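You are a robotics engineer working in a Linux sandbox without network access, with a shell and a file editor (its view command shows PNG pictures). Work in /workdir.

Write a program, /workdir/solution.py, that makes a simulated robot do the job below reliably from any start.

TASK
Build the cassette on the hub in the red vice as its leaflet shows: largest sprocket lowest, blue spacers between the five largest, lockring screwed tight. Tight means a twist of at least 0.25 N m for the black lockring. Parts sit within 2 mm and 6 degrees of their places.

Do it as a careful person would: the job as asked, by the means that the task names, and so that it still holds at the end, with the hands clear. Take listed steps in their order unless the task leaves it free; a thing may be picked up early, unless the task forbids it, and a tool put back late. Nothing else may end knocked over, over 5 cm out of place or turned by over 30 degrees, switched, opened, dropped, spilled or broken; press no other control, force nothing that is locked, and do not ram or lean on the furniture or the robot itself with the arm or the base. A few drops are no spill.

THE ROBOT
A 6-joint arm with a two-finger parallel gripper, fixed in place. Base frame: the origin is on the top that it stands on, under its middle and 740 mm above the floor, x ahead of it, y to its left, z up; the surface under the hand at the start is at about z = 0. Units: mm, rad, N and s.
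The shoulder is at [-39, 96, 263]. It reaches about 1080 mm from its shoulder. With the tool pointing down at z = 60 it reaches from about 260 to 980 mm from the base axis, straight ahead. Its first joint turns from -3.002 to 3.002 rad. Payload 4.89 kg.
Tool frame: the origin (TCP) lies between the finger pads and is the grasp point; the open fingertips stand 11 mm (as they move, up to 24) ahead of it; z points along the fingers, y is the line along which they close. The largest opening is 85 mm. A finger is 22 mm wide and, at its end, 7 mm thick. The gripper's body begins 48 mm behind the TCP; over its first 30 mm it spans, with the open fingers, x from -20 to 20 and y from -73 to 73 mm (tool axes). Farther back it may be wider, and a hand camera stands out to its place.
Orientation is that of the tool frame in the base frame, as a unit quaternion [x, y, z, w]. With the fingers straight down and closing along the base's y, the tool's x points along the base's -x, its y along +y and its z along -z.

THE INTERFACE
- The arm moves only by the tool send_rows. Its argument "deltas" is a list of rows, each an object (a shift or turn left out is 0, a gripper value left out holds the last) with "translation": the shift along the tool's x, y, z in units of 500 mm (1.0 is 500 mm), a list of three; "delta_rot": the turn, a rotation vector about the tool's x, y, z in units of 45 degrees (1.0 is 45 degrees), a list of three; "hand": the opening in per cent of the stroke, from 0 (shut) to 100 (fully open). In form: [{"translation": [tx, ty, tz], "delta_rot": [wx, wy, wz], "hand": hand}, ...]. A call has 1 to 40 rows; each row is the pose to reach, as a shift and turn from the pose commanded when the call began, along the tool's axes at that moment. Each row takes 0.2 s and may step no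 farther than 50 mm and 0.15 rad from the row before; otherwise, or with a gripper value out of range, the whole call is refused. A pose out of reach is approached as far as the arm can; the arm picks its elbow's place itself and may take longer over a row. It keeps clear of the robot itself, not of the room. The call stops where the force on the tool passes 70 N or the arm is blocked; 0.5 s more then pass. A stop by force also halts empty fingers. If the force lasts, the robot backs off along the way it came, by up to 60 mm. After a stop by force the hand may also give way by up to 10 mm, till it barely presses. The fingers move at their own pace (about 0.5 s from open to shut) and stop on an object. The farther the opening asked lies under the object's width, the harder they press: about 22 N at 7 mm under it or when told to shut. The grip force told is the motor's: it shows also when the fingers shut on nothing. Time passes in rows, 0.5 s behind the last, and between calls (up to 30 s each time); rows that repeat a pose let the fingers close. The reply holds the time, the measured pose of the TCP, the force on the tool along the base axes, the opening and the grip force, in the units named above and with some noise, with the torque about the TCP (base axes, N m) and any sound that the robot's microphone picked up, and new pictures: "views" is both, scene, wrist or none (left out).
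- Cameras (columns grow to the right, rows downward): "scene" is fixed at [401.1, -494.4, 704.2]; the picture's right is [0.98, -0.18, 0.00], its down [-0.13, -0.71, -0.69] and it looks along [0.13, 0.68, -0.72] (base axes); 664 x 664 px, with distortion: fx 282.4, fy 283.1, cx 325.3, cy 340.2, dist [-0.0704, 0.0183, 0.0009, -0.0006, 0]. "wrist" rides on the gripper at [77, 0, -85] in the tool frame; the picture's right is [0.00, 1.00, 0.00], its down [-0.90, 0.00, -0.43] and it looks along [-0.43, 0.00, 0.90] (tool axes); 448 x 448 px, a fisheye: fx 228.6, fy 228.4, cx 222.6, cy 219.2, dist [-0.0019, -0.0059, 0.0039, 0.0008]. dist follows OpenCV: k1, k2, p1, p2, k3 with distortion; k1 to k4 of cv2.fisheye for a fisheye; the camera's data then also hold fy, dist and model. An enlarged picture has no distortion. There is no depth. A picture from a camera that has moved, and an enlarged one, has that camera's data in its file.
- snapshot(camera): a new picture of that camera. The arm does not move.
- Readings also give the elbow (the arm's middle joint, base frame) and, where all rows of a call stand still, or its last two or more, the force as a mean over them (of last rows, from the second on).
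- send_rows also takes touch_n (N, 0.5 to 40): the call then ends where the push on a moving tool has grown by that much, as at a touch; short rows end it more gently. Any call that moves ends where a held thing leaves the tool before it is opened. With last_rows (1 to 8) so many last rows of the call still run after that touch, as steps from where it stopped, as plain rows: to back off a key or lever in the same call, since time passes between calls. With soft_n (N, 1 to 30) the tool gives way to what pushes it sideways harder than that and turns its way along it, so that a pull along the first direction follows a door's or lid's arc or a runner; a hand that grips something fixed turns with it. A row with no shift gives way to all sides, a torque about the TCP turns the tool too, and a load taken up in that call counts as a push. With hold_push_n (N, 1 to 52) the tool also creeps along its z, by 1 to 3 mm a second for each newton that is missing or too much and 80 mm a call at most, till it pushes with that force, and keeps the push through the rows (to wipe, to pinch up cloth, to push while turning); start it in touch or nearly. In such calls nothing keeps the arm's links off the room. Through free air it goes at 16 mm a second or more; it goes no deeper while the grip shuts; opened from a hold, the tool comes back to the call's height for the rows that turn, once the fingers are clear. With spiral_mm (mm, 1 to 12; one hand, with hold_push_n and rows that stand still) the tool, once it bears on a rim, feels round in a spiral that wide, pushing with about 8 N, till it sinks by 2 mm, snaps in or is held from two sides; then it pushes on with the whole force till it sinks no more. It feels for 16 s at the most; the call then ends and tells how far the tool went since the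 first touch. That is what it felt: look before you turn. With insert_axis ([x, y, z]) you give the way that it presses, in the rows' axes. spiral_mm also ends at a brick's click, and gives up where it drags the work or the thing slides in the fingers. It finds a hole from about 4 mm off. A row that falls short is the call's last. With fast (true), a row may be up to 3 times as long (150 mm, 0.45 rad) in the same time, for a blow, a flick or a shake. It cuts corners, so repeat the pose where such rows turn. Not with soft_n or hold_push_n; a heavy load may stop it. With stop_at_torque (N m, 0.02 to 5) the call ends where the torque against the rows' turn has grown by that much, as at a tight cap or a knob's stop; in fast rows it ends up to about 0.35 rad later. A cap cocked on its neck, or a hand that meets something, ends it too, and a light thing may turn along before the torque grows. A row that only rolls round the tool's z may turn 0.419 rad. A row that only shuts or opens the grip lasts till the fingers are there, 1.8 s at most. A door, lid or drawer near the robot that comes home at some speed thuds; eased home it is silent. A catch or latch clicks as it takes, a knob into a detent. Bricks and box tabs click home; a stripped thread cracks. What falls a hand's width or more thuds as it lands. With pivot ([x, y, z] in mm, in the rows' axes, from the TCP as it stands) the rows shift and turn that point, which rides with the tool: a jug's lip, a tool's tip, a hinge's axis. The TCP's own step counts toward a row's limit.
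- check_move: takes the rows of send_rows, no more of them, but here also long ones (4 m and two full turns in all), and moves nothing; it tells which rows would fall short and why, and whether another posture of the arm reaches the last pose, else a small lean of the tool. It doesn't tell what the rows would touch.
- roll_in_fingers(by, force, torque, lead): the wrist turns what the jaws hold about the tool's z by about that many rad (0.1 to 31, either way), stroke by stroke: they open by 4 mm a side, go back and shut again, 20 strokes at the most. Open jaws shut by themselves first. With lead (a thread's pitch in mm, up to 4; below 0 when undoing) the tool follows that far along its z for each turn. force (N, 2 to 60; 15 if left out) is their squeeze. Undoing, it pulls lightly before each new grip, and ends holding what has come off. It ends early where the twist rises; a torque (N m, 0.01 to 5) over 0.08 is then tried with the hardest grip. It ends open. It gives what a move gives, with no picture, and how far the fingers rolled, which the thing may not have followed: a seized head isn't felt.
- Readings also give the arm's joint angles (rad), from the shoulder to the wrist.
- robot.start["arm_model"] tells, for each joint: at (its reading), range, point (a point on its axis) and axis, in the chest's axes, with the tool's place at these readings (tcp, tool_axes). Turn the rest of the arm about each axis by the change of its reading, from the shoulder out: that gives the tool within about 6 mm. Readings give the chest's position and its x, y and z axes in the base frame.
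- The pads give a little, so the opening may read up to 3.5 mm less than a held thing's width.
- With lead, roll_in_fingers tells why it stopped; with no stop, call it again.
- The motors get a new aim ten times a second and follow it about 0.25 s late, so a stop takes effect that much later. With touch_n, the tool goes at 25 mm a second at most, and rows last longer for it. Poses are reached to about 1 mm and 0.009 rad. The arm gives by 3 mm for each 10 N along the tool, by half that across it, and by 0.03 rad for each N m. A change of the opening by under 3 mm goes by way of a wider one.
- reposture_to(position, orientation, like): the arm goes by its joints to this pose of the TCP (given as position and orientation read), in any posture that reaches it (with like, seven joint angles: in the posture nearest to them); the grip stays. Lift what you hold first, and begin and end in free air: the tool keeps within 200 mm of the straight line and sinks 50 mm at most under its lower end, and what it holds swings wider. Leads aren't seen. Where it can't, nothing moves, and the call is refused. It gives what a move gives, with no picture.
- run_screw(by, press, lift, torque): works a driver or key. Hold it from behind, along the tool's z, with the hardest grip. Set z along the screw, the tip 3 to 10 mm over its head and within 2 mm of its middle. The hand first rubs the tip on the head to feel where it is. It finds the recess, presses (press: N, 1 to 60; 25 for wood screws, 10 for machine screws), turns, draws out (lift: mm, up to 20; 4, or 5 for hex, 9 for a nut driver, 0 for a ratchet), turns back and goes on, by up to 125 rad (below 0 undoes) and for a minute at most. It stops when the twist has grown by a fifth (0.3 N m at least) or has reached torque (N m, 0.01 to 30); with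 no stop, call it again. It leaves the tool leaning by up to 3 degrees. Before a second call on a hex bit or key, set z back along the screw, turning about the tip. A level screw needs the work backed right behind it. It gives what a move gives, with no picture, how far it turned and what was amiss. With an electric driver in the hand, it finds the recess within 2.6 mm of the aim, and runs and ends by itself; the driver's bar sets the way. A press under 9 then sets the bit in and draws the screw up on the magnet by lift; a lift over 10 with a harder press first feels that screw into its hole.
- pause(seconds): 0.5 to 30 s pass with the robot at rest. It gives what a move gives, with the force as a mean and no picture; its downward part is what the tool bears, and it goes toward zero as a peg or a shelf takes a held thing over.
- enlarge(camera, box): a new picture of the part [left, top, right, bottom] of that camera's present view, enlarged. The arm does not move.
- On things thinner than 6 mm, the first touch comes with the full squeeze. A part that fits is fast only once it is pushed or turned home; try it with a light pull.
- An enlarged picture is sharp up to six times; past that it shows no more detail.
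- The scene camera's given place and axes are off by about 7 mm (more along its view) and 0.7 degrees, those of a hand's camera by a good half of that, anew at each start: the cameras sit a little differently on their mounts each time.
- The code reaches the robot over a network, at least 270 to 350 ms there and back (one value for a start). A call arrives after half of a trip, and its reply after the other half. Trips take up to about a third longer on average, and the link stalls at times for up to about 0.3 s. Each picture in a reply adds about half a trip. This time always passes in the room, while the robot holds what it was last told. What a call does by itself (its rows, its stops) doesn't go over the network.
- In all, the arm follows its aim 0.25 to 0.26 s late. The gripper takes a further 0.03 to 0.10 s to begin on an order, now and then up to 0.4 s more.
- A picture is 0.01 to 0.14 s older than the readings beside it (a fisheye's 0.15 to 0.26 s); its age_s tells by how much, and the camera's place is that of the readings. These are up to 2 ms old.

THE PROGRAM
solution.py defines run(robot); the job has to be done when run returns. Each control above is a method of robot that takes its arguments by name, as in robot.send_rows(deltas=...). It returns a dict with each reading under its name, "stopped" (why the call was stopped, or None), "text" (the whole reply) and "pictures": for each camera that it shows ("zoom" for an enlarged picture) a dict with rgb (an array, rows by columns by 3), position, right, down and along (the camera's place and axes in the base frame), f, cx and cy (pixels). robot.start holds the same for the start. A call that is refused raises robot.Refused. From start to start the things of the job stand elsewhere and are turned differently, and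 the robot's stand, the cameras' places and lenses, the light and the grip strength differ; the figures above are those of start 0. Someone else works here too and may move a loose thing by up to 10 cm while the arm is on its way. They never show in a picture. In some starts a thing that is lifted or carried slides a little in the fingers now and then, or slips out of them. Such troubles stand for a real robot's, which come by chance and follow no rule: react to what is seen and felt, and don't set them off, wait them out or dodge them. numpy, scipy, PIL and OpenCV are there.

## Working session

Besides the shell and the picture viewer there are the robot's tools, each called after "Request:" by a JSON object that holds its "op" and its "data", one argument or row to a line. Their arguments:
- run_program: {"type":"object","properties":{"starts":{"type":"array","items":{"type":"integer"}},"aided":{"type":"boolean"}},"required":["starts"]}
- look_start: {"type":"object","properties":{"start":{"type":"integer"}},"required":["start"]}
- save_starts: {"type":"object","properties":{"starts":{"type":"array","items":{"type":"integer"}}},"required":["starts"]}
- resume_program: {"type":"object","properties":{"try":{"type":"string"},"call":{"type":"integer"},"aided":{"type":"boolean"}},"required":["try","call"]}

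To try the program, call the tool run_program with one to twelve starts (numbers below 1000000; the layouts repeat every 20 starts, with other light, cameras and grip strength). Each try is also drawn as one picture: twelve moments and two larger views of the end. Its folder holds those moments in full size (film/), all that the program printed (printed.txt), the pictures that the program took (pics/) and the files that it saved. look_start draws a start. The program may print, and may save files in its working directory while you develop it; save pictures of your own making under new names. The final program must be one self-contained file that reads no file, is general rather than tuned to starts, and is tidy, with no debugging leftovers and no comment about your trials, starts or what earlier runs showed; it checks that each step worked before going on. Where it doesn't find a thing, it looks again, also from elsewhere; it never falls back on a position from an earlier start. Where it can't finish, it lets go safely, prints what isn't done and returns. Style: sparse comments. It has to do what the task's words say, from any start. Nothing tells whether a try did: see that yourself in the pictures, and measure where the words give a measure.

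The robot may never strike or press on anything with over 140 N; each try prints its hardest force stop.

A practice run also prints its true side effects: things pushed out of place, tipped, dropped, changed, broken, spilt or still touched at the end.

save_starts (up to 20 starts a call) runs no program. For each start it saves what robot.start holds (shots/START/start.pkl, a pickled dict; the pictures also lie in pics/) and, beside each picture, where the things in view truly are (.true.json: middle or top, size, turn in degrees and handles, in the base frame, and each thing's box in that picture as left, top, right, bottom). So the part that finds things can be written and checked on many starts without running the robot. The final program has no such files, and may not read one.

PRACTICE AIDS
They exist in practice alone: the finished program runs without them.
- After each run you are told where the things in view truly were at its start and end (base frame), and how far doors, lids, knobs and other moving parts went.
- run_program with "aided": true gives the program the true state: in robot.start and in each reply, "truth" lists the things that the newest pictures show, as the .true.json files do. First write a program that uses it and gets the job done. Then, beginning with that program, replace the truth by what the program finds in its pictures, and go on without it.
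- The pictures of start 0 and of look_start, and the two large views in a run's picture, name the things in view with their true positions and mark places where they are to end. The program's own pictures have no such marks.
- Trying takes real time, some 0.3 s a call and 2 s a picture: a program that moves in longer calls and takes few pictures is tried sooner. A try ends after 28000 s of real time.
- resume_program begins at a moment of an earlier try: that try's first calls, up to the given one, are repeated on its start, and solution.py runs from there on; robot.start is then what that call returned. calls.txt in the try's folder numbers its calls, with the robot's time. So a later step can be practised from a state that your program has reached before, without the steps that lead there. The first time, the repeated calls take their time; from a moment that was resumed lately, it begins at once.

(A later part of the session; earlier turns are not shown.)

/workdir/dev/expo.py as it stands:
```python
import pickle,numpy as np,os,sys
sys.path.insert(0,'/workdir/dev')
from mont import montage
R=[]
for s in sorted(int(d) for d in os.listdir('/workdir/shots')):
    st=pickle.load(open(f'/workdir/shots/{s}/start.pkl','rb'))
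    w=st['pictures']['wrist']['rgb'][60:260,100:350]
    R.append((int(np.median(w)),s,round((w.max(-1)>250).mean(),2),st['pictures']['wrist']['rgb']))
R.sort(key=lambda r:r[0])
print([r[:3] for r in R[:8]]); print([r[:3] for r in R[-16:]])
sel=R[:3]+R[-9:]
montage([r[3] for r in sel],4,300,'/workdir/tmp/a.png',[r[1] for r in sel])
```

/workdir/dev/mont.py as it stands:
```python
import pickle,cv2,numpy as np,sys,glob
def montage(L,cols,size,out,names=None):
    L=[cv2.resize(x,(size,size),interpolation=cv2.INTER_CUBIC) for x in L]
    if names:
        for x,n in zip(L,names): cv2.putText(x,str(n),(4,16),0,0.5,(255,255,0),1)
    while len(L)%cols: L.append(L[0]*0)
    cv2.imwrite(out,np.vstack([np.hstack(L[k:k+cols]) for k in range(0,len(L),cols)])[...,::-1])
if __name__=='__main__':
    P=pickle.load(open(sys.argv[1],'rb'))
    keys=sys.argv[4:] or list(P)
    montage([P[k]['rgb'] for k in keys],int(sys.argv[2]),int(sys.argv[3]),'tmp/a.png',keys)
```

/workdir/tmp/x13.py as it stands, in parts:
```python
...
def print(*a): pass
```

```bash
cd /workdir
rm -rf tmp/src_049; cp -r src tmp/src_049; python3 dev/expo.py; ls runs/016_start7 runs/016_start7/pics | head -30; cat runs/016_start7/printed.txt
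```

```text
[(87, 105, np.float64(0.0)), (98, 108, np.float64(0.0)), (104, 40, np.float64(0.0)), (107, 98, np.float64(0.0)), (107, 118, np.float64(0.0)), (108, 28, np.float64(0.0)), (109, 83, np.float64(0.0)), (110, 97, np.float64(0.01))]
[(158, 100, np.float64(0.0)), (159, 96, np.float64(0.05)), (159, 104, np.float64(0.0)), (160, 82, np.float64(0.0)), (162, 68, np.float64(0.01)), (162, 102, np.float64(0.0)), (163, 47, np.float64(0.05)), (164, 16, np.float64(0.03)), (164, 86, np.float64(0.0)), (165, 76, np.float64(0.04)), (166, 42, np.float64(0.0)), (166, 73, np.float64(0.0)), (169, 4, np.float64(0.0)), (180, 13, np.float64(0.02)), (180, 18, np.float64(0.18)), (254, 7, np.float64(0.88))]
runs/016_start7:
calls.txt
film.png
log.txt
pics.pkl
printed.txt
solution.py
states.pkl
Not done: the hub in the red vice was not foundls: cannot access 'runs/016_start7/pics': No such file or directory
```

View /workdir/tmp/a.png

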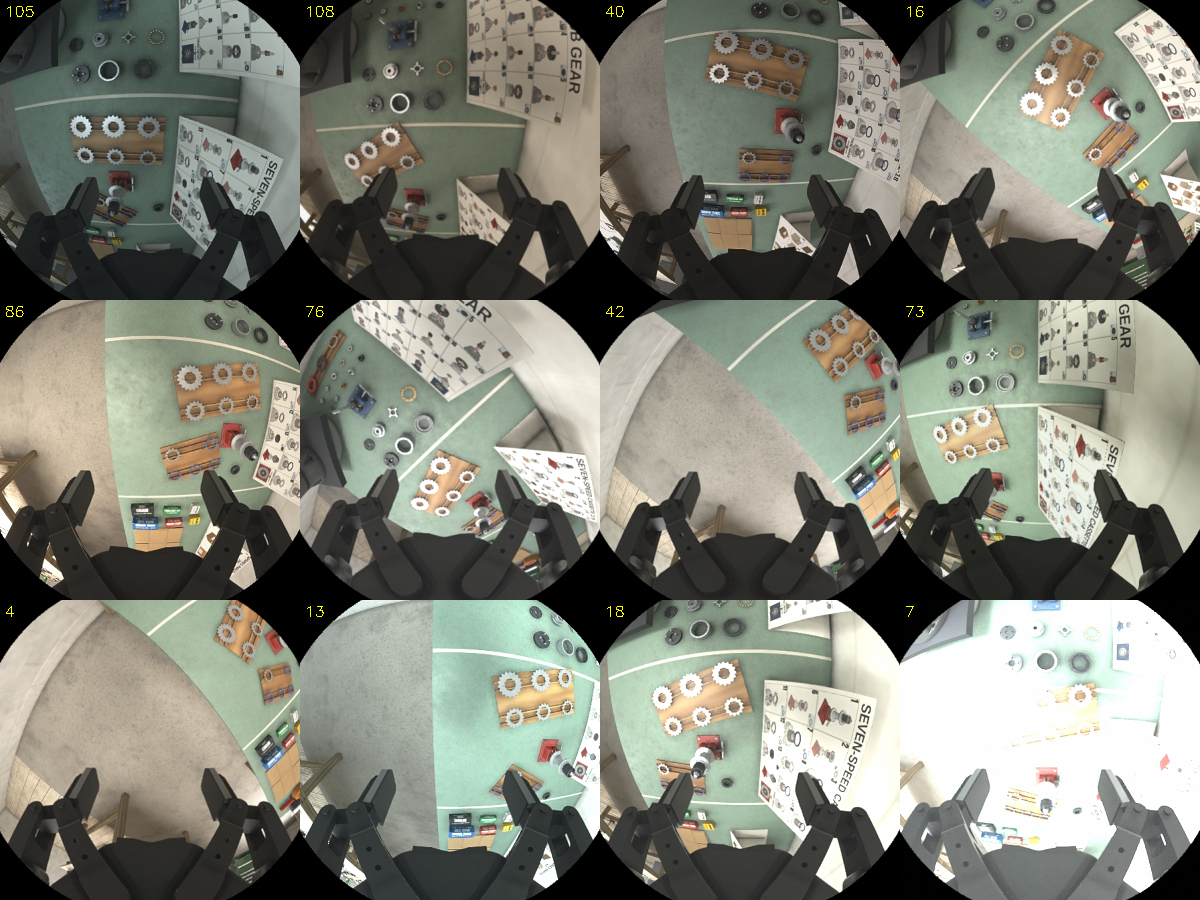

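Request:
{"op": "run_program", "data": {
  "starts": [5000,5001,5002,5003,5004,5005,5006,5007,5008,5009,5010,5011]
}}

```text
start 5000: the program ran to its end; ended at 572 s after 280 calls; force stops 0; side effects: none; picture: runs/049_start5000/film.png
truly, at the start (base frame, mm): eighteen-tooth sprocket middle [395.0, 68.0, 15.0], turned -13.0 degrees; sprocket spacer middle [788.0, 269.0, 15.0], turned -3.0 degrees; seventeen-tooth sprocket middle [419.0, 170.0, 15.0], turned -13.0 degrees; sprocket spacer middle [865.0, 119.0, 15.0], turned -3.0 degrees; sixteen-tooth sprocket middle [443.0, 271.0, 15.0], turned -13.0 degrees; sprocket spacer middle [869.0, 194.0, 15.0], turned -3.0 degrees; fifteen-tooth sprocket middle [492.0, 45.0, 15.0], turned -13.0 degrees; sprocket spacer middle [873.0, 269.0, 15.0], turned -3.0 degrees; fourteen-tooth sprocket middle [517.0, 147.0, 15.0], turned -13.0 degrees; thirteen-tooth sprocket middle [540.0, 248.0, 16.0], turned -13.0 degrees; twelve-tooth sprocket middle [781.0, 134.0, 16.0], turned -3.0 degrees; black lockring middle [754.0, 386.0, 7.0], turned 18.0 degrees; sprocket rest middle [468.0, 159.0, 7.0], turned -13.0 degrees
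truly, at the end (base frame, mm): eighteen-tooth sprocket middle [649.0, 259.0, 119.0], turned 0.0 degrees; seventeen-tooth sprocket middle [649.0, 258.0, 124.0], turned 0.0 degrees; sixteen-tooth sprocket middle [649.0, 258.0, 129.0], turned 0.0 degrees; fifteen-tooth sprocket middle [649.0, 258.0, 134.0], turned 0.0 degrees; fourteen-tooth sprocket middle [649.0, 258.0, 139.0], turned 1.0 degrees; thirteen-tooth sprocket middle [649.0, 258.0, 142.0], turned 2.0 degrees; twelve-tooth sprocket middle [649.0, 258.0, 147.0], turned 0.0 degrees; black lockring middle [649.0, 258.0, 150.0], turned -81.0 degrees; spacer rest middle [826.0, 197.0, 7.0], turned -3.0 degrees; sprocket rest middle [468.0, 159.0, 7.0], turned -13.0 degrees; leaflet middle [550.0, 533.0, 133.0], turned 1.0 degrees; valve core box middle [984.0, 173.0, 12.0], turned -5.0 degrees; gear ring middle [279.0, 258.0, 15.0], turned 0.0 degrees; ball ring middle [279.0, 348.0, 8.0], turned 0.0 degrees; planet cage middle [279.0, 168.0, 14.0], turned 0.0 degrees; puncture kit middle [989.0, 73.0, 11.0], turned 86.0 degrees
The cassette is built and its lockring is tight.

start 5001: the program ran to its end; ended at 689 s after 301 calls; force stops 0; side effects: none; picture: runs/049_start5001/film.png
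truly, at the start (base frame, mm): eighteen-tooth sprocket middle [204.0, 382.0, 15.0], turned 44.0 degrees; sprocket spacer middle [371.0, 753.0, 15.0], turned 46.0 degrees; seventeen-tooth sprocket middle [132.0, 458.0, 15.0], turned 44.0 degrees; sprocket spacer middle [534.0, 713.0, 15.0], turned 46.0 degrees; sixteen-tooth sprocket middle [61.0, 533.0, 15.0], turned 44.0 degrees; sprocket spacer middle [480.0, 766.0, 15.0], turned 46.0 degrees; fifteen-tooth sprocket middle [277.0, 451.0, 15.0], turned 44.0 degrees; sprocket spacer middle [426.0, 818.0, 15.0], turned 46.0 degrees; fourteen-tooth sprocket middle [204.0, 527.0, 15.0], turned 44.0 degrees; thirteen-tooth sprocket middle [133.0, 602.0, 16.0], turned 44.0 degrees; twelve-tooth sprocket middle [468.0, 659.0, 16.0], turned 46.0 degrees; black lockring middle [274.0, 748.0, 7.0], turned 42.0 degrees; gear ring middle [15.0, 380.0, 15.0], turned 45.0 degrees; sprocket rest middle [168.0, 493.0, 7.0], turned 44.0 degrees; ball ring middle [-48.0, 444.0, 8.0], turned 45.0 degrees; planet cage middle [79.0, 317.0, 14.0], turned 45.0 degrees
truly, at the end (base frame, mm): eighteen-tooth sprocket middle [277.0, 642.0, 119.0], turned 45.0 degrees; seventeen-tooth sprocket middle [277.0, 642.0, 124.0], turned 44.0 degrees; sixteen-tooth sprocket middle [277.0, 642.0, 129.0], turned 45.0 degrees; fifteen-tooth sprocket middle [277.0, 642.0, 134.0], turned 44.0 degrees; fourteen-tooth sprocket middle [277.0, 642.0, 139.0], turned 44.0 degrees; thirteen-tooth sprocket middle [277.0, 642.0, 142.0], turned 44.0 degrees; twelve-tooth sprocket middle [277.0, 642.0, 147.0], turned 45.0 degrees; black lockring middle [277.0, 642.0, 150.0], turned 165.0 degrees; sprocket rest middle [168.0, 493.0, 7.0], turned 44.0 degrees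; spacer rest middle [451.0, 735.0, 7.0], turned 46.0 degrees; leaflet middle [123.0, 870.0, 133.0], turned 48.0 degrees; valve core box middle [574.0, 819.0, 12.0], turned 40.0 degrees; gear ring middle [15.0, 380.0, 15.0], turned 45.0 degrees; ball ring middle [-48.0, 444.0, 8.0], turned 45.0 degrees; planet cage middle [79.0, 317.0, 14.0], turned 45.0 degrees; puncture kit middle [648.0, 752.0, 11.0], turned 131.0 degrees
Trying the lockring again: it has moved.
The cassette is built and its lockring is tight.

start 5002: the program ran to its end; ended at 564 s after 282 calls; force stops 0; side effects: none; picture: runs/049_start5002/film.png
truly, at the start (base frame, mm): eighteen-tooth sprocket middle [249.0, 405.0, 15.0], turned 45.0 degrees; sprocket spacer middle [383.0, 676.0, 15.0], turned 18.0 degrees; seventeen-tooth sprocket middle [174.0, 479.0, 15.0], turned 45.0 degrees; sprocket spacer middle [509.0, 565.0, 15.0], turned 18.0 degrees; sixteen-tooth sprocket middle [101.0, 551.0, 15.0], turned 45.0 degrees; sprocket spacer middle [486.0, 636.0, 15.0], turned 18.0 degrees; fifteen-tooth sprocket middle [319.0, 476.0, 15.0], turned 45.0 degrees; sprocket spacer middle [462.0, 707.0, 15.0], turned 18.0 degrees; fourteen-tooth sprocket middle [245.0, 550.0, 15.0], turned 45.0 degrees; thirteen-tooth sprocket middle [171.0, 622.0, 16.0], turned 45.0 degrees; twelve-tooth sprocket middle [425.0, 547.0, 16.0], turned 18.0 degrees; black lockring middle [324.0, 764.0, 7.0], turned 107.0 degrees; ball ring middle [-49.0, 444.0, 8.0], turned 45.0 degrees; gear ring middle [15.0, 380.0, 15.0], turned 45.0 degrees
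truly, at the end (base frame, mm): eighteen-tooth sprocket middle [276.0, 642.0, 119.0], turned 46.0 degrees; seventeen-tooth sprocket middle [276.0, 642.0, 124.0], turned 45.0 degrees; sixteen-tooth sprocket middle [277.0, 642.0, 129.0], turned 45.0 degrees; fifteen-tooth sprocket middle [277.0, 642.0, 134.0], turned 44.0 degrees; fourteen-tooth sprocket middle [277.0, 642.0, 139.0], turned 46.0 degrees; thirteen-tooth sprocket middle [277.0, 642.0, 142.0], turned 45.0 degrees; twelve-tooth sprocket middle [277.0, 642.0, 147.0], turned 45.0 degrees; black lockring middle [277.0, 642.0, 150.0], turned 16.0 degrees; sprocket rest middle [210.0, 514.0, 7.0], turned 45.0 degrees; spacer rest middle [445.0, 623.0, 7.0], turned 18.0 degrees; leaflet middle [76.0, 842.0, 133.0], turned 45.0 degrees; valve core box middle [574.0, 819.0, 12.0], turned 40.0 degrees; gear ring middle [15.0, 380.0, 15.0], turned 45.0 degrees; ball ring middle [-49.0, 444.0, 8.0], turned 45.0 degrees; planet cage middle [79.0, 316.0, 14.0], turned 45.0 degrees; puncture kit middle [648.0, 751.0, 11.0], turned 131.0 degrees
The cassette is built and its lockring is tight.

start 5003: the program ran to its end; ended at 710 s after 316 calls; force stops 0; side effects: none; picture: runs/049_start5003/film.png
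truly, at the start (base frame, mm): eighteen-tooth sprocket middle [380.0, 107.0, 15.0], turned -1.0 degrees; sprocket spacer middle [742.0, 321.0, 16.0], turned 8.0 degrees; seventeen-tooth sprocket middle [381.0, 212.0, 15.0], turned -1.0 degrees; sprocket spacer middle [847.0, 190.0, 16.0], turned 8.0 degrees; sixteen-tooth sprocket middle [383.0, 315.0, 15.0], turned -1.0 degrees; sprocket spacer middle [836.0, 264.0, 16.0], turned 8.0 degrees; fifteen-tooth sprocket middle [480.0, 106.0, 15.0], turned -1.0 degrees; sprocket spacer middle [825.0, 338.0, 16.0], turned 8.0 degrees; fourteen-tooth sprocket middle [481.0, 211.0, 15.0], turned -1.0 degrees; thirteen-tooth sprocket middle [483.0, 314.0, 16.0], turned -1.0 degrees; twelve-tooth sprocket middle [761.0, 187.0, 16.0], turned 8.0 degrees; black lockring middle [659.0, 393.0, 7.0], turned 27.0 degrees; sprocket rest middle [431.0, 211.0, 7.0], turned -1.0 degrees; planet cage middle [230.0, 218.0, 14.0], turned 0.0 degrees; gear ring middle [230.0, 308.0, 15.0], turned 0.0 degrees
truly, at the end (base frame, mm): eighteen-tooth sprocket middle [600.0, 308.0, 119.0], turned 0.0 degrees; seventeen-tooth sprocket middle [600.0, 308.0, 124.0], turned 1.0 degrees; sixteen-tooth sprocket middle [600.0, 308.0, 129.0], turned 0.0 degrees; fifteen-tooth sprocket middle [600.0, 308.0, 134.0], turned 0.0 degrees; fourteen-tooth sprocket middle [600.0, 308.0, 139.0], turned 0.0 degrees; thirteen-tooth sprocket middle [600.0, 307.0, 142.0], turned -2.0 degrees; twelve-tooth sprocket middle [600.0, 308.0, 147.0], turned -2.0 degrees; black lockring middle [600.0, 308.0, 150.0], turned 162.0 degrees; sprocket rest middle [431.0, 211.0, 7.0], turned -1.0 degrees; spacer rest middle [795.0, 255.0, 7.0], turned 8.0 degrees;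 leaflet middle [471.0, 570.0, 133.0], turned 0.0 degrees; gear ring middle [230.0, 308.0, 15.0], turned 0.0 degrees; ball ring middle [230.0, 398.0, 8.0], turned 0.0 degrees; planet cage middle [230.0, 218.0, 14.0], turned 0.0 degrees; puncture kit middle [940.0, 123.0, 11.0], turned 86.0 degrees
Trying the spacer again: it has shifted in the fingers.
The cassette is built and its lockring is tight.

start 5004: the program ran to its end; ended at 555 s after 277 calls; force stops 0; side effects: none; picture: runs/049_start5004/film.png
truly, at the start (base frame, mm): eighteen-tooth sprocket middle [319.0, 404.0, 15.0], turned 67.0 degrees; sprocket spacer middle [382.0, 719.0, 15.0], turned 23.0 degrees; seventeen-tooth sprocket middle [222.0, 445.0, 15.0], turned 67.0 degrees; sprocket spacer middle [517.0, 618.0, 15.0], turned 23.0 degrees; sixteen-tooth sprocket middle [127.0, 485.0, 15.0], turned 67.0 degrees; sprocket spacer middle [488.0, 687.0, 15.0], turned 23.0 degrees; fifteen-tooth sprocket middle [358.0, 496.0, 15.0], turned 67.0 degrees; sprocket spacer middle [459.0, 756.0, 15.0], turned 23.0 degrees; fourteen-tooth sprocket middle [261.0, 537.0, 15.0], turned 67.0 degrees; thirteen-tooth sprocket middle [166.0, 577.0, 16.0], turned 67.0 degrees; twelve-tooth sprocket middle [435.0, 594.0, 16.0], turned 23.0 degrees; black lockring middle [316.0, 822.0, 7.0], turned -50.0 degrees; sprocket rest middle [242.0, 491.0, 7.0], turned 67.0 degrees; planet cage middle [79.0, 317.0, 14.0], turned 45.0 degrees; gear ring middle [15.0, 380.0, 15.0], turned 45.0 degrees
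truly, at the end (base frame, mm): eighteen-tooth sprocket middle [277.0, 642.0, 119.0], turned 45.0 degrees; seventeen-tooth sprocket middle [277.0, 642.0, 124.0], turned 45.0 degrees; sixteen-tooth sprocket middle [277.0, 642.0, 129.0], turned 45.0 degrees; fifteen-tooth sprocket middle [277.0, 642.0, 134.0], turned 45.0 degrees; fourteen-tooth sprocket middle [277.0, 642.0, 139.0], turned 46.0 degrees; thirteen-tooth sprocket middle [277.0, 642.0, 142.0], turned 46.0 degrees; twelve-tooth sprocket middle [277.0, 642.0, 147.0], turned 43.0 degrees; black lockring middle [277.0, 642.0, 150.0], turned -152.0 degrees; sprocket rest middle [242.0, 491.0, 7.0], turned 67.0 degrees; spacer rest middle [449.0, 671.0, 7.0], turned 23.0 degrees; leaflet middle [47.0, 817.0, 133.0], turned 44.0 degrees; valve core box middle [574.0, 819.0, 12.0], turned 40.0 degrees; gear ring middle [15.0, 380.0, 15.0], turned 45.0 degrees; ball ring middle [-48.0, 444.0, 8.0], turned 45.0 degrees; planet cage middle [79.0, 317.0, 14.0], turned 45.0 degrees; puncture kit middle [648.0, 752.0, 11.0], turned 131.0 degrees
The cassette is built and its lockring is tight.

start 5005: the program ran to its end; ended at 609 s after 284 calls; force stops 0; side effects: none; picture: runs/049_start5005/film.png
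truly, at the start (base frame, mm): eighteen-tooth sprocket middle [338.0, 154.0, 15.0], turned -2.0 degrees; sprocket spacer middle [727.0, 274.0, 15.0], turned -35.0 degrees; seventeen-tooth sprocket middle [342.0, 259.0, 15.0], turned -2.0 degrees; sprocket spacer middle [714.0, 106.0, 15.0], turned -35.0 degrees; sixteen-tooth sprocket middle [345.0, 362.0, 15.0], turned -2.0 degrees; sprocket spacer middle [757.0, 168.0, 15.0], turned -35.0 degrees; fifteen-tooth sprocket middle [438.0, 151.0, 15.0], turned -2.0 degrees; sprocket spacer middle [800.0, 229.0, 15.0], turned -35.0 degrees; fourteen-tooth sprocket middle [441.0, 256.0, 15.0], turned -2.0 degrees; thirteen-tooth sprocket middle [445.0, 359.0, 16.0], turned -2.0 degrees; twelve-tooth sprocket middle [650.0, 163.0, 16.0], turned -35.0 degrees; black lockring middle [685.0, 399.0, 7.0], turned 33.0 degrees; sprocket rest middle [391.0, 258.0, 7.0], turned -2.0 degrees; leaflet middle [521.0, 547.0, 133.0], turned 0.0 degrees; gear ring middle [180.0, 258.0, 15.0], turned 0.0 degrees; planet cage middle [180.0, 168.0, 14.0], turned 0.0 degrees
truly, at the end (base frame, mm): eighteen-tooth sprocket middle [550.0, 258.0, 119.0], turned -1.0 degrees; seventeen-tooth sprocket middle [550.0, 258.0, 124.0], turned -3.0 degrees; sixteen-tooth sprocket middle [550.0, 258.0, 129.0], turned -2.0 degrees; fifteen-tooth sprocket middle [550.0, 258.0, 134.0], turned 0.0 degrees; fourteen-tooth sprocket middle [550.0, 258.0, 139.0], turned 1.0 degrees; thirteen-tooth sprocket middle [550.0, 258.0, 142.0], turned 0.0 degrees; twelve-tooth sprocket middle [550.0, 258.0, 147.0], turned 0.0 degrees; black lockring middle [550.0, 258.0, 150.0], turned 150.0 degrees; sprocket rest middle [391.0, 258.0, 7.0], turned -2.0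 degrees; spacer rest middle [722.0, 192.0, 7.0], turned -35.0 degrees; leaflet middle [521.0, 547.0, 133.0], turned 0.0 degrees; valve core box middle [885.0, 173.0, 12.0], turned -5.0 degrees; gear ring middle [180.0, 258.0, 15.0], turned 0.0 degrees; ball ring middle [180.0, 348.0, 8.0], turned 0.0 degrees; planet cage middle [180.0, 168.0, 14.0], turned 0.0 degrees; puncture kit middle [890.0, 73.0, 11.0], turned 86.0 degrees
The cassette is built and its lockring is tight.

start 5006: the program ran to its end; ended at 601 s after 281 calls; force stops 0; side effects: none; picture: runs/049_start5006/film.png
truly, at the start (base frame, mm): eighteen-tooth sprocket middle [472.0, 91.0, 15.0], turned 13.0 degrees; sprocket spacer middle [674.0, 180.0, 15.0], turned 17.0 degrees; seventeen-tooth sprocket middle [449.0, 194.0, 15.0], turned 13.0 degrees; sprocket spacer middle [798.0, 67.0, 15.0], turned 17.0 degrees; sixteen-tooth sprocket middle [427.0, 294.0, 15.0], turned 13.0 degrees; sprocket spacer middle [776.0, 139.0, 15.0], turned 17.0 degrees; fifteen-tooth sprocket middle [569.0, 113.0, 15.0], turned 13.0 degrees; sprocket spacer middle [754.0, 210.0, 15.0], turned 17.0 degrees; fourteen-tooth sprocket middle [547.0, 215.0, 15.0], turned 13.0 degrees; thirteen-tooth sprocket middle [524.0, 316.0, 16.0], turned 13.0 degrees; twelve-tooth sprocket middle [714.0, 51.0, 16.0], turned 17.0 degrees; black lockring middle [791.0, 313.0, 7.0], turned -19.0 degrees; ball ring middle [280.0, 348.0, 8.0], turned 0.0 degrees; gear ring middle [280.0, 258.0, 15.0], turned 0.0 degrees; sliding clutch middle [185.0, 308.0, 4.0], turned 0.0 degrees; splined driver middle [185.0, 231.0, 15.0], turned 0.0 degrees
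truly, at the end (base frame, mm): eighteen-tooth sprocket middle [650.0, 258.0, 119.0], turned 0.0 degrees; seventeen-tooth sprocket middle [650.0, 258.0, 124.0], turned 0.0 degrees; sixteen-tooth sprocket middle [650.0, 258.0, 129.0], turned 0.0 degrees; fifteen-tooth sprocket middle [650.0, 258.0, 134.0], turned 0.0 degrees; fourteen-tooth sprocket middle [650.0, 258.0, 139.0], turned 1.0 degrees; thirteen-tooth sprocket middle [650.0, 258.0, 142.0], turned 0.0 degrees; twelve-tooth sprocket middle [650.0, 258.0, 147.0], turned 0.0 degrees; black lockring middle [650.0, 258.0, 150.0], turned -98.0 degrees; spacer rest middle [736.0, 126.0, 7.0], turned 17.0 degrees; sprocket rest middle [498.0, 205.0, 7.0], turned 13.0 degrees; leaflet middle [634.0, 521.0, 133.0], turned 2.0 degrees; valve core box middle [985.0, 173.0, 12.0], turned -5.0 degrees; gear ring middle [280.0, 258.0, 15.0], turned 0.0 degrees; ball ring middle [280.0, 348.0, 8.0], turned 0.0 degrees; planet cage middle [280.0, 168.0, 14.0], turned 0.0 degrees; puncture kit middle [990.0, 73.0, 11.0], turned 86.0 degrees
The cassette is built and its lockring is tight.

start 5007: the program ran to its end; ended at 601 s after 279 calls; force stops 0; side effects: none; picture: runs/049_start5007/film.png
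truly, at the start (base frame, mm): eighteen-tooth sprocket middle [363.0, 197.0, 15.0], turned 12.0 degrees; sprocket spacer middle [726.0, 319.0, 16.0], turned -18.0 degrees; seventeen-tooth sprocket middle [342.0, 300.0, 15.0], turned 12.0 degrees; sprocket spacer middle [762.0, 155.0, 16.0], turned -18.0 degrees; sixteen-tooth sprocket middle [321.0, 401.0, 15.0], turned 12.0 degrees; sprocket spacer middle [785.0, 226.0, 16.0], turned -18.0 degrees; fifteen-tooth sprocket middle [461.0, 218.0, 15.0], turned 12.0 degrees; sprocket spacer middle [809.0, 297.0, 16.0], turned -18.0 degrees; fourteen-tooth sprocket middle [440.0, 321.0, 15.0], turned 12.0 degrees; thirteen-tooth sprocket middle [418.0, 421.0, 16.0], turned 12.0 degrees; twelve-tooth sprocket middle [684.0, 191.0, 16.0], turned -18.0 degrees; black lockring middle [774.0, 436.0, 7.0], turned -6.0 degrees; sprocket rest middle [391.0, 310.0, 7.0], turned 12.0 degrees
truly, at the end (base frame, mm): eighteen-tooth sprocket middle [599.0, 309.0, 119.0], turned -1.0 degrees; seventeen-tooth sprocket middle [599.0, 308.0, 124.0], turned 0.0 degrees; sixteen-tooth sprocket middle [599.0, 308.0, 129.0], turned 0.0 degrees; fifteen-tooth sprocket middle [599.0, 308.0, 134.0], turned -1.0 degrees; fourteen-tooth sprocket middle [599.0, 308.0, 139.0], turned 0.0 degrees; thirteen-tooth sprocket middle [599.0, 308.0, 142.0], turned 0.0 degrees; twelve-tooth sprocket middle [599.0, 308.0, 147.0], turned 0.0 degrees; black lockring middle [599.0, 308.0, 150.0], turned -77.0 degrees; spacer rest middle [745.0, 239.0, 7.0], turned -18.0 degrees; sprocket rest middle [391.0, 310.0, 7.0], turned 12.0 degrees; leaflet middle [595.0, 587.0, 133.0], turned -1.0 degrees; valve core box middle [934.0, 223.0, 12.0], turned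 -5.0 degrees; gear ring middle [229.0, 308.0, 15.0], turned 0.0 degrees; ball ring middle [229.0, 398.0, 8.0], turned 0.0 degrees; planet cage middle [229.0, 218.0, 14.0], turned 0.0 degrees; puncture kit middle [939.0, 123.0, 11.0], turned 86.0 degrees
The cassette is built and its lockring is tight.

start 5008: the program ran to its end; ended at 580 s after 279 calls; force stops 0; side effects: none; picture: runs/049_start5008/film.png
truly, at the start (base frame, mm): eighteen-tooth sprocket middle [431.0, 27.0, 15.0], turned 27.0 degrees; sprocket spacer middle [746.0, 269.0, 16.0], turned -16.0 degrees; seventeen-tooth sprocket middle [383.0, 120.0, 15.0], turned 27.0 degrees; sprocket spacer middle [789.0, 107.0, 16.0], turned -16.0 degrees; sixteen-tooth sprocket middle [336.0, 212.0, 15.0], turned 27.0 degrees; sprocket spacer middle [809.0, 179.0, 16.0], turned -16.0 degrees; fifteen-tooth sprocket middle [520.0, 72.0, 15.0], turned 27.0 degrees; sprocket spacer middle [829.0, 251.0, 16.0], turned -16.0 degrees; fourteen-tooth sprocket middle [472.0, 166.0, 15.0], turned 27.0 degrees; thirteen-tooth sprocket middle [425.0, 258.0, 16.0], turned 27.0 degrees; twelve-tooth sprocket middle [710.0, 139.0, 16.0], turned -16.0 degrees; black lockring middle [717.0, 359.0, 7.0], turned 15.0 degrees; sprocket rest middle [427.0, 143.0, 7.0], turned 27.0 degrees
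truly, at the end (base frame, mm): eighteen-tooth sprocket middle [599.0, 258.0, 119.0], turned 0.0 degrees; seventeen-tooth sprocket middle [599.0, 258.0, 124.0], turned 0.0 degrees; sixteen-tooth sprocket middle [599.0, 258.0, 129.0], turned 1.0 degrees; fifteen-tooth sprocket middle [599.0, 259.0, 134.0], turned 0.0 degrees; fourteen-tooth sprocket middle [599.0, 258.0, 139.0], turned 0.0 degrees; thirteen-tooth sprocket middle [599.0, 259.0, 142.0], turned 0.0 degrees; twelve-tooth sprocket middle [599.0, 258.0, 147.0], turned 0.0 degrees; black lockring middle [599.0, 258.0, 150.0], turned -137.0 degrees; spacer rest middle [768.0, 190.0, 7.0], turned -16.0 degrees; sprocket rest middle [427.0, 143.0, 7.0], turned 27.0 degrees; leaflet middle [699.0, 535.0, 133.0], turned 5.0 degrees; valve core box middle [934.0, 173.0, 12.0], turned -5.0 degrees; gear ring middle [229.0, 258.0, 15.0], turned 0.0 degrees; ball ring middle [229.0, 348.0, 8.0], turned 0.0 degrees; planet cage middle [229.0, 168.0, 14.0], turned 0.0 degrees; puncture kit middle [939.0, 73.0, 11.0], turned 86.0 degrees
The cassette is built and its lockring is tight.

start 5009: the program ran to its end; ended at 606 s after 286 calls; force stops 0; side effects: none; picture: runs/049_start5009/film.png
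truly, at the start (base frame, mm): eighteen-tooth sprocket middle [278.0, 225.0, 15.0], turned -23.0 degrees; sprocket spacer middle [670.0, 267.0, 15.0], turned 9.0 degrees; seventeen-tooth sprocket middle [319.0, 322.0, 15.0], turned -23.0 degrees; sprocket spacer middle [776.0, 137.0, 15.0], turned 9.0 degrees; sixteen-tooth sprocket middle [359.0, 417.0, 15.0], turned -23.0 degrees; sprocket spacer middle [764.0, 211.0, 15.0], turned 9.0 degrees; fifteen-tooth sprocket middle [370.0, 186.0, 15.0], turned -23.0 degrees; sprocket spacer middle [753.0, 285.0, 15.0], turned 9.0 degrees; fourteen-tooth sprocket middle [411.0, 283.0, 15.0], turned -23.0 degrees; thirteen-tooth sprocket middle [451.0, 377.0, 16.0], turned -23.0 degrees; twelve-tooth sprocket middle [690.0, 134.0, 16.0], turned 9.0 degrees; black lockring middle [688.0, 447.0, 7.0], turned 16.0 degrees; sprocket rest middle [365.0, 302.0, 7.0], turned -23.0 degrees; leaflet middle [635.0, 601.0, 133.0], turned -1.0 degrees; spacer rest middle [722.0, 204.0, 7.0], turned 9.0 degrees
truly, at the end (base frame, mm): eighteen-tooth sprocket middle [550.0, 308.0, 119.0], turned 0.0 degrees; seventeen-tooth sprocket middle [550.0, 308.0, 124.0], turned 0.0 degrees; sixteen-tooth sprocket middle [550.0, 308.0, 129.0], turned -1.0 degrees; fifteen-tooth sprocket middle [550.0, 308.0, 134.0], turned -2.0 degrees; fourteen-tooth sprocket middle [550.0, 308.0, 139.0], turned 0.0 degrees; thirteen-tooth sprocket middle [550.0, 308.0, 142.0], turned 0.0 degrees; twelve-tooth sprocket middle [550.0, 308.0, 147.0], turned 0.0 degrees; black lockring middle [550.0, 308.0, 150.0], turned -63.0 degrees; sprocket rest middle [365.0, 302.0, 7.0], turned -23.0 degrees; spacer rest middle [722.0, 204.0, 7.0], turned 9.0 degrees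; leaflet middle [635.0, 601.0, 133.0], turned -1.0 degrees; valve core box middle [885.0, 223.0, 12.0], turned -5.0 degrees; gear ring middle [180.0, 308.0, 15.0], turned 0.0 degrees; ball ring middle [180.0, 398.0, 8.0], turned 0.0 degrees; planet cage middle [180.0, 218.0, 14.0], turned 0.0 degrees; puncture kit middle [890.0, 123.0, 11.0], turned 86.0 degrees
The cassette is built and its lockring is tight.

start 5010: the program ran to its end; ended at 737 s after 329 calls; force stops 0; side effects: none; picture: runs/049_start5010/film.png
truly, at the start (base frame, mm): eighteen-tooth sprocket middle [392.0, 112.0, 15.0], turned -16.0 degrees; sprocket spacer middle [789.0, 275.0, 15.0], turned 9.0 degrees; seventeen-tooth sprocket middle [421.0, 213.0, 15.0], turned -16.0 degrees; sprocket spacer middle [896.0, 146.0, 15.0], turned 9.0 degrees; sixteen-tooth sprocket middle [449.0, 312.0, 15.0], turned -16.0 degrees; sprocket spacer middle [884.0, 220.0, 15.0], turned 9.0 degrees; fifteen-tooth sprocket middle [488.0, 84.0, 15.0], turned -16.0 degrees; sprocket spacer middle [873.0, 294.0, 15.0], turned 9.0 degrees; fourteen-tooth sprocket middle [517.0, 185.0, 15.0], turned -16.0 degrees; thirteen-tooth sprocket middle [545.0, 285.0, 16.0], turned -16.0 degrees; twelve-tooth sprocket middle [811.0, 142.0, 16.0], turned 9.0 degrees; black lockring middle [772.0, 368.0, 7.0], turned -14.0 degrees; ball ring middle [280.0, 348.0, 8.0], turned 0.0 degrees; gear ring middle [280.0, 258.0, 15.0], turned 0.0 degrees; large ball cage middle [185.0, 383.0, 3.0], turned 0.0 degrees; sliding clutch middle [185.0, 308.0, 4.0], turned 0.0 degrees
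truly, at the end (base frame, mm): eighteen-tooth sprocket middle [650.0, 258.0, 119.0], turned -2.0 degrees; seventeen-tooth sprocket middle [650.0, 257.0, 124.0], turned -1.0 degrees; sixteen-tooth sprocket middle [650.0, 257.0, 129.0], turned -1.0 degrees; fifteen-tooth sprocket middle [650.0, 257.0, 134.0], turned 0.0 degrees; fourteen-tooth sprocket middle [650.0, 258.0, 139.0], turned 1.0 degrees; thirteen-tooth sprocket middle [650.0, 258.0, 142.0], turned 2.0 degrees; twelve-tooth sprocket middle [650.0, 258.0, 147.0], turned 0.0 degrees; black lockring middle [650.0, 258.0, 150.0], turned -166.0 degrees; sprocket rest middle [469.0, 199.0, 7.0], turned -16.0 degrees; spacer rest middle [844.0, 214.0, 7.0], turned 9.0 degrees; leaflet middle [686.0, 525.0, 133.0], turned 1.0 degrees; valve core box middle [985.0, 173.0, 12.0], turned -5.0 degrees; gear ring middle [280.0, 258.0, 15.0], turned 0.0 degrees; ball ring middle [280.0, 348.0, 8.0], turned 0.0 degrees; planet cage middle [280.0, 168.0, 14.0], turned 0.0 degrees; puncture kit middle [990.0, 73.0, 11.0], turned 86.0 degrees
Trying the spacer again: it has shifted in the fingers.
The cassette is built and its lockring is tight.

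start 5011: the program ran to its end; ended at 578 s after 284 calls; force stops 0; side effects: none; picture: runs/049_start5011/film.png
truly, at the start (base frame, mm): eighteen-tooth sprocket middle [347.0, 146.0, 15.0], turned 3.0 degrees; sprocket spacer middle [779.0, 270.0, 16.0], turned -34.0 degrees; seventeen-tooth sprocket middle [342.0, 251.0, 15.0], turned 3.0 degrees; sprocket spacer middle [767.0, 102.0, 16.0], turned -34.0 degrees; sixteen-tooth sprocket middle [336.0, 354.0, 15.0], turned 3.0 degrees; sprocket spacer middle [809.0, 164.0, 16.0], turned -34.0 degrees; fifteen-tooth sprocket middle [447.0, 152.0, 15.0], turned 3.0 degrees; sprocket spacer middle [852.0, 226.0, 16.0], turned -34.0 degrees; fourteen-tooth sprocket middle [441.0, 257.0, 15.0], turned 3.0 degrees; thirteen-tooth sprocket middle [436.0, 360.0, 16.0], turned 3.0 degrees; twelve-tooth sprocket middle [702.0, 158.0, 16.0], turned -34.0 degrees; black lockring middle [672.0, 383.0, 7.0], turned 162.0 degrees
truly, at the end (base frame, mm): eighteen-tooth sprocket middle [599.0, 258.0, 119.0], turned 0.0 degrees; seventeen-tooth sprocket middle [599.0, 258.0, 124.0], turned 0.0 degrees; sixteen-tooth sprocket middle [598.0, 258.0, 129.0], turned 0.0 degrees; fifteen-tooth sprocket middle [599.0, 258.0, 134.0], turned 0.0 degrees; fourteen-tooth sprocket middle [599.0, 258.0, 139.0], turned 0.0 degrees; thirteen-tooth sprocket middle [599.0, 258.0, 142.0], turned 0.0 degrees; twelve-tooth sprocket middle [599.0, 258.0, 147.0], turned 1.0 degrees; black lockring middle [599.0, 258.0, 150.0], turned 94.0 degrees; spacer rest middle [774.0, 188.0, 7.0], turned -34.0 degrees; sprocket rest middle [392.0, 254.0, 7.0], turned 3.0 degrees; leaflet middle [602.0, 538.0, 133.0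], turned 0.0 degrees; valve core box middle [934.0, 173.0, 12.0], turned -5.0 degrees; gear ring middle [229.0, 258.0, 15.0], turned 0.0 degrees; ball ring middle [229.0, 348.0, 8.0], turned 0.0 degrees; planet cage middle [229.0, 168.0, 14.0], turned 0.0 degrees; puncture kit middle [939.0, 73.0, 11.0], turned 86.0 degrees
The cassette is built and its lockring is tight.
```

```bash
cd /workdir; cat dev/zoom.py; ls runs/049_start5003/pics | head -4; ls runs/049_start5003/pics | wc -l; head -c 600 runs/049_start5003/calls.txt; python3 - <<'E'
import glob,sys,cv2,numpy as np
sys.path.insert(0,'/workdir/dev')
from mont import montage
for r in ('5003','5010'):
    fs=sorted(glob.glob(f'/workdir/runs/049_start{r}/pics/*zoom*.png'))
    ims=[];lab=[]
    for f in fs:
        im=cv2.imread(f)[...,::-1].astype(int)
        h,w=im.shape[:2]; c=im[h//5:-h//5,w//5:-w//5]
        if ((c[...,2]-c[...,0])>45).mean()>0.02: ims.append(im.astype(np.uint8)); lab.append(f.split('/')[-1][:3])
    print(r,len(ims))
    montage(ims[:40],10,130,f'/workdir/tmp/m{r}.png',lab[:40])
a,b=[cv2.imread(f'/workdir/tmp/m{r}.png') for r in ('5003','5010')]
cv2.imwrite('/workdir/tmp/a.png',np.vstack([a,b]))
E
```

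```text
import sys,glob
from PIL import Image, ImageDraw
run,cols,W=sys.argv[1],int(sys.argv[2]),int(sys.argv[3]); ks=sys.argv[4:]
rows=(len(ks)+cols-1)//cols
im=Image.new('RGB',(W*cols,W*rows))
for i,k in enumerate(ks):
    t=Image.open(f'/workdir/runs/{run}/pics/{int(k):03d}_zoom.png').convert('RGB').resize((W,W))
    ImageDraw.Draw(t).text((4,4),k,fill=(255,255,0))
    im.paste(t,(i%cols*W,i//cols*W))
im.save('/workdir/tmp/a.png')
000_scene.json
000_scene.png
000_wrist.json
000_wrist.png
168
1 0.6 s check_move
2 2.7 s send_rows
3 3.0 s enlarge
4 3.6 s check_move
5 5.0 s send_rows
6 5.3 s enlarge
7 6.1 s check_move
8 8.1 s send_rows
9 8.4 s enlarge
10 9.0 s check_move
11 12.8 s send_rows
12 13.1 s enlarge
13 13.7 s check_move
14 15.6 s send_rows
15 16.1 s enlarge
16 16.7 s check_move
17 20.5 s send_rows
18 20.9 s enlarge
19 21.5 s check_move
20 24.5 s send_rows
21 24.9 s enlarge
22 25.4 s check_move
23 27.3 s send_rows
24 27.6 s enlarge
25 28.3 s check_move
26 32.3 s send_rows
27 32.7 s enlarge
28 34.6 s send_rows
29 35.0 s enlarge
30 42.4 s enlarge
31 51.3 s send_rows
32 51.7 s en5003 22
5010 23
```

View /workdir/tmp/a.png

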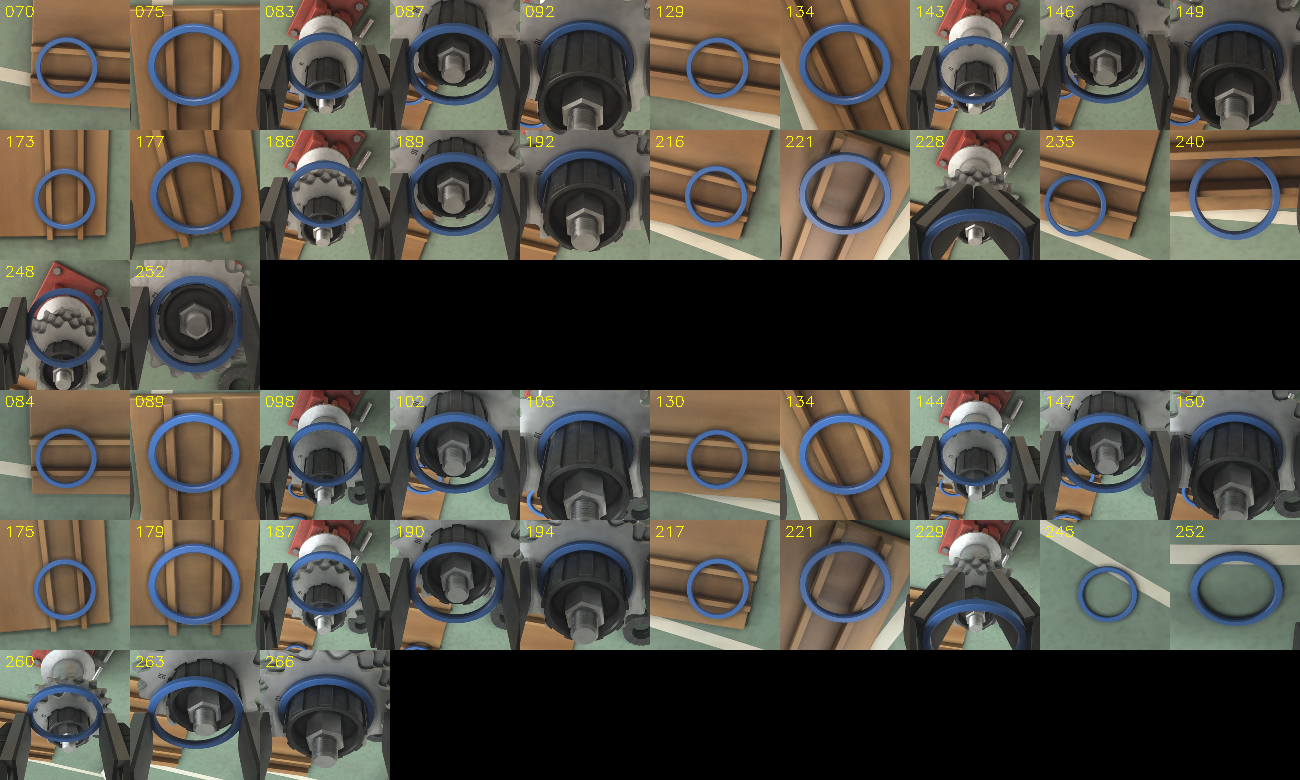

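```bash
cd /workdir && ls && cmp solution.py tmp/clean_049.py && echo same && wc -l src/*.py && ls runs | tail -15 && cat runs/049_start5003/printed.txt && cat dev/zoom.py
```

```text
build.sh
dev
pics
runs
shots
solution.py
src
start0
tmp
same
  513 src/a_vision.py
  828 src/b_robot.py
   57 src/z_debug.py
 1398 total
048_start4014
048_start4016
048_start4032
049_start5000
049_start5001
049_start5002
049_start5003
049_start5004
049_start5005
049_start5006
049_start5007
049_start5008
049_start5009
049_start5010
049_start5011
Trying the spacer again: it has shifted in the fingers.
The cassette is built and its lockring is tight.
import sys,glob
from PIL import Image, ImageDraw
run,cols,W=sys.argv[1],int(sys.argv[2]),int(sys.argv[3]); ks=sys.argv[4:]
rows=(len(ks)+cols-1)//cols
im=Image.new('RGB',(W*cols,W*rows))
for i,k in enumerate(ks):
    t=Image.open(f'/workdir/runs/{run}/pics/{int(k):03d}_zoom.png').convert('RGB').resize((W,W))
    ImageDraw.Draw(t).text((4,4),k,fill=(255,255,0))
    im.paste(t,(i%cols*W,i//cols*W))
im.save('/workdir/tmp/a.png')
```

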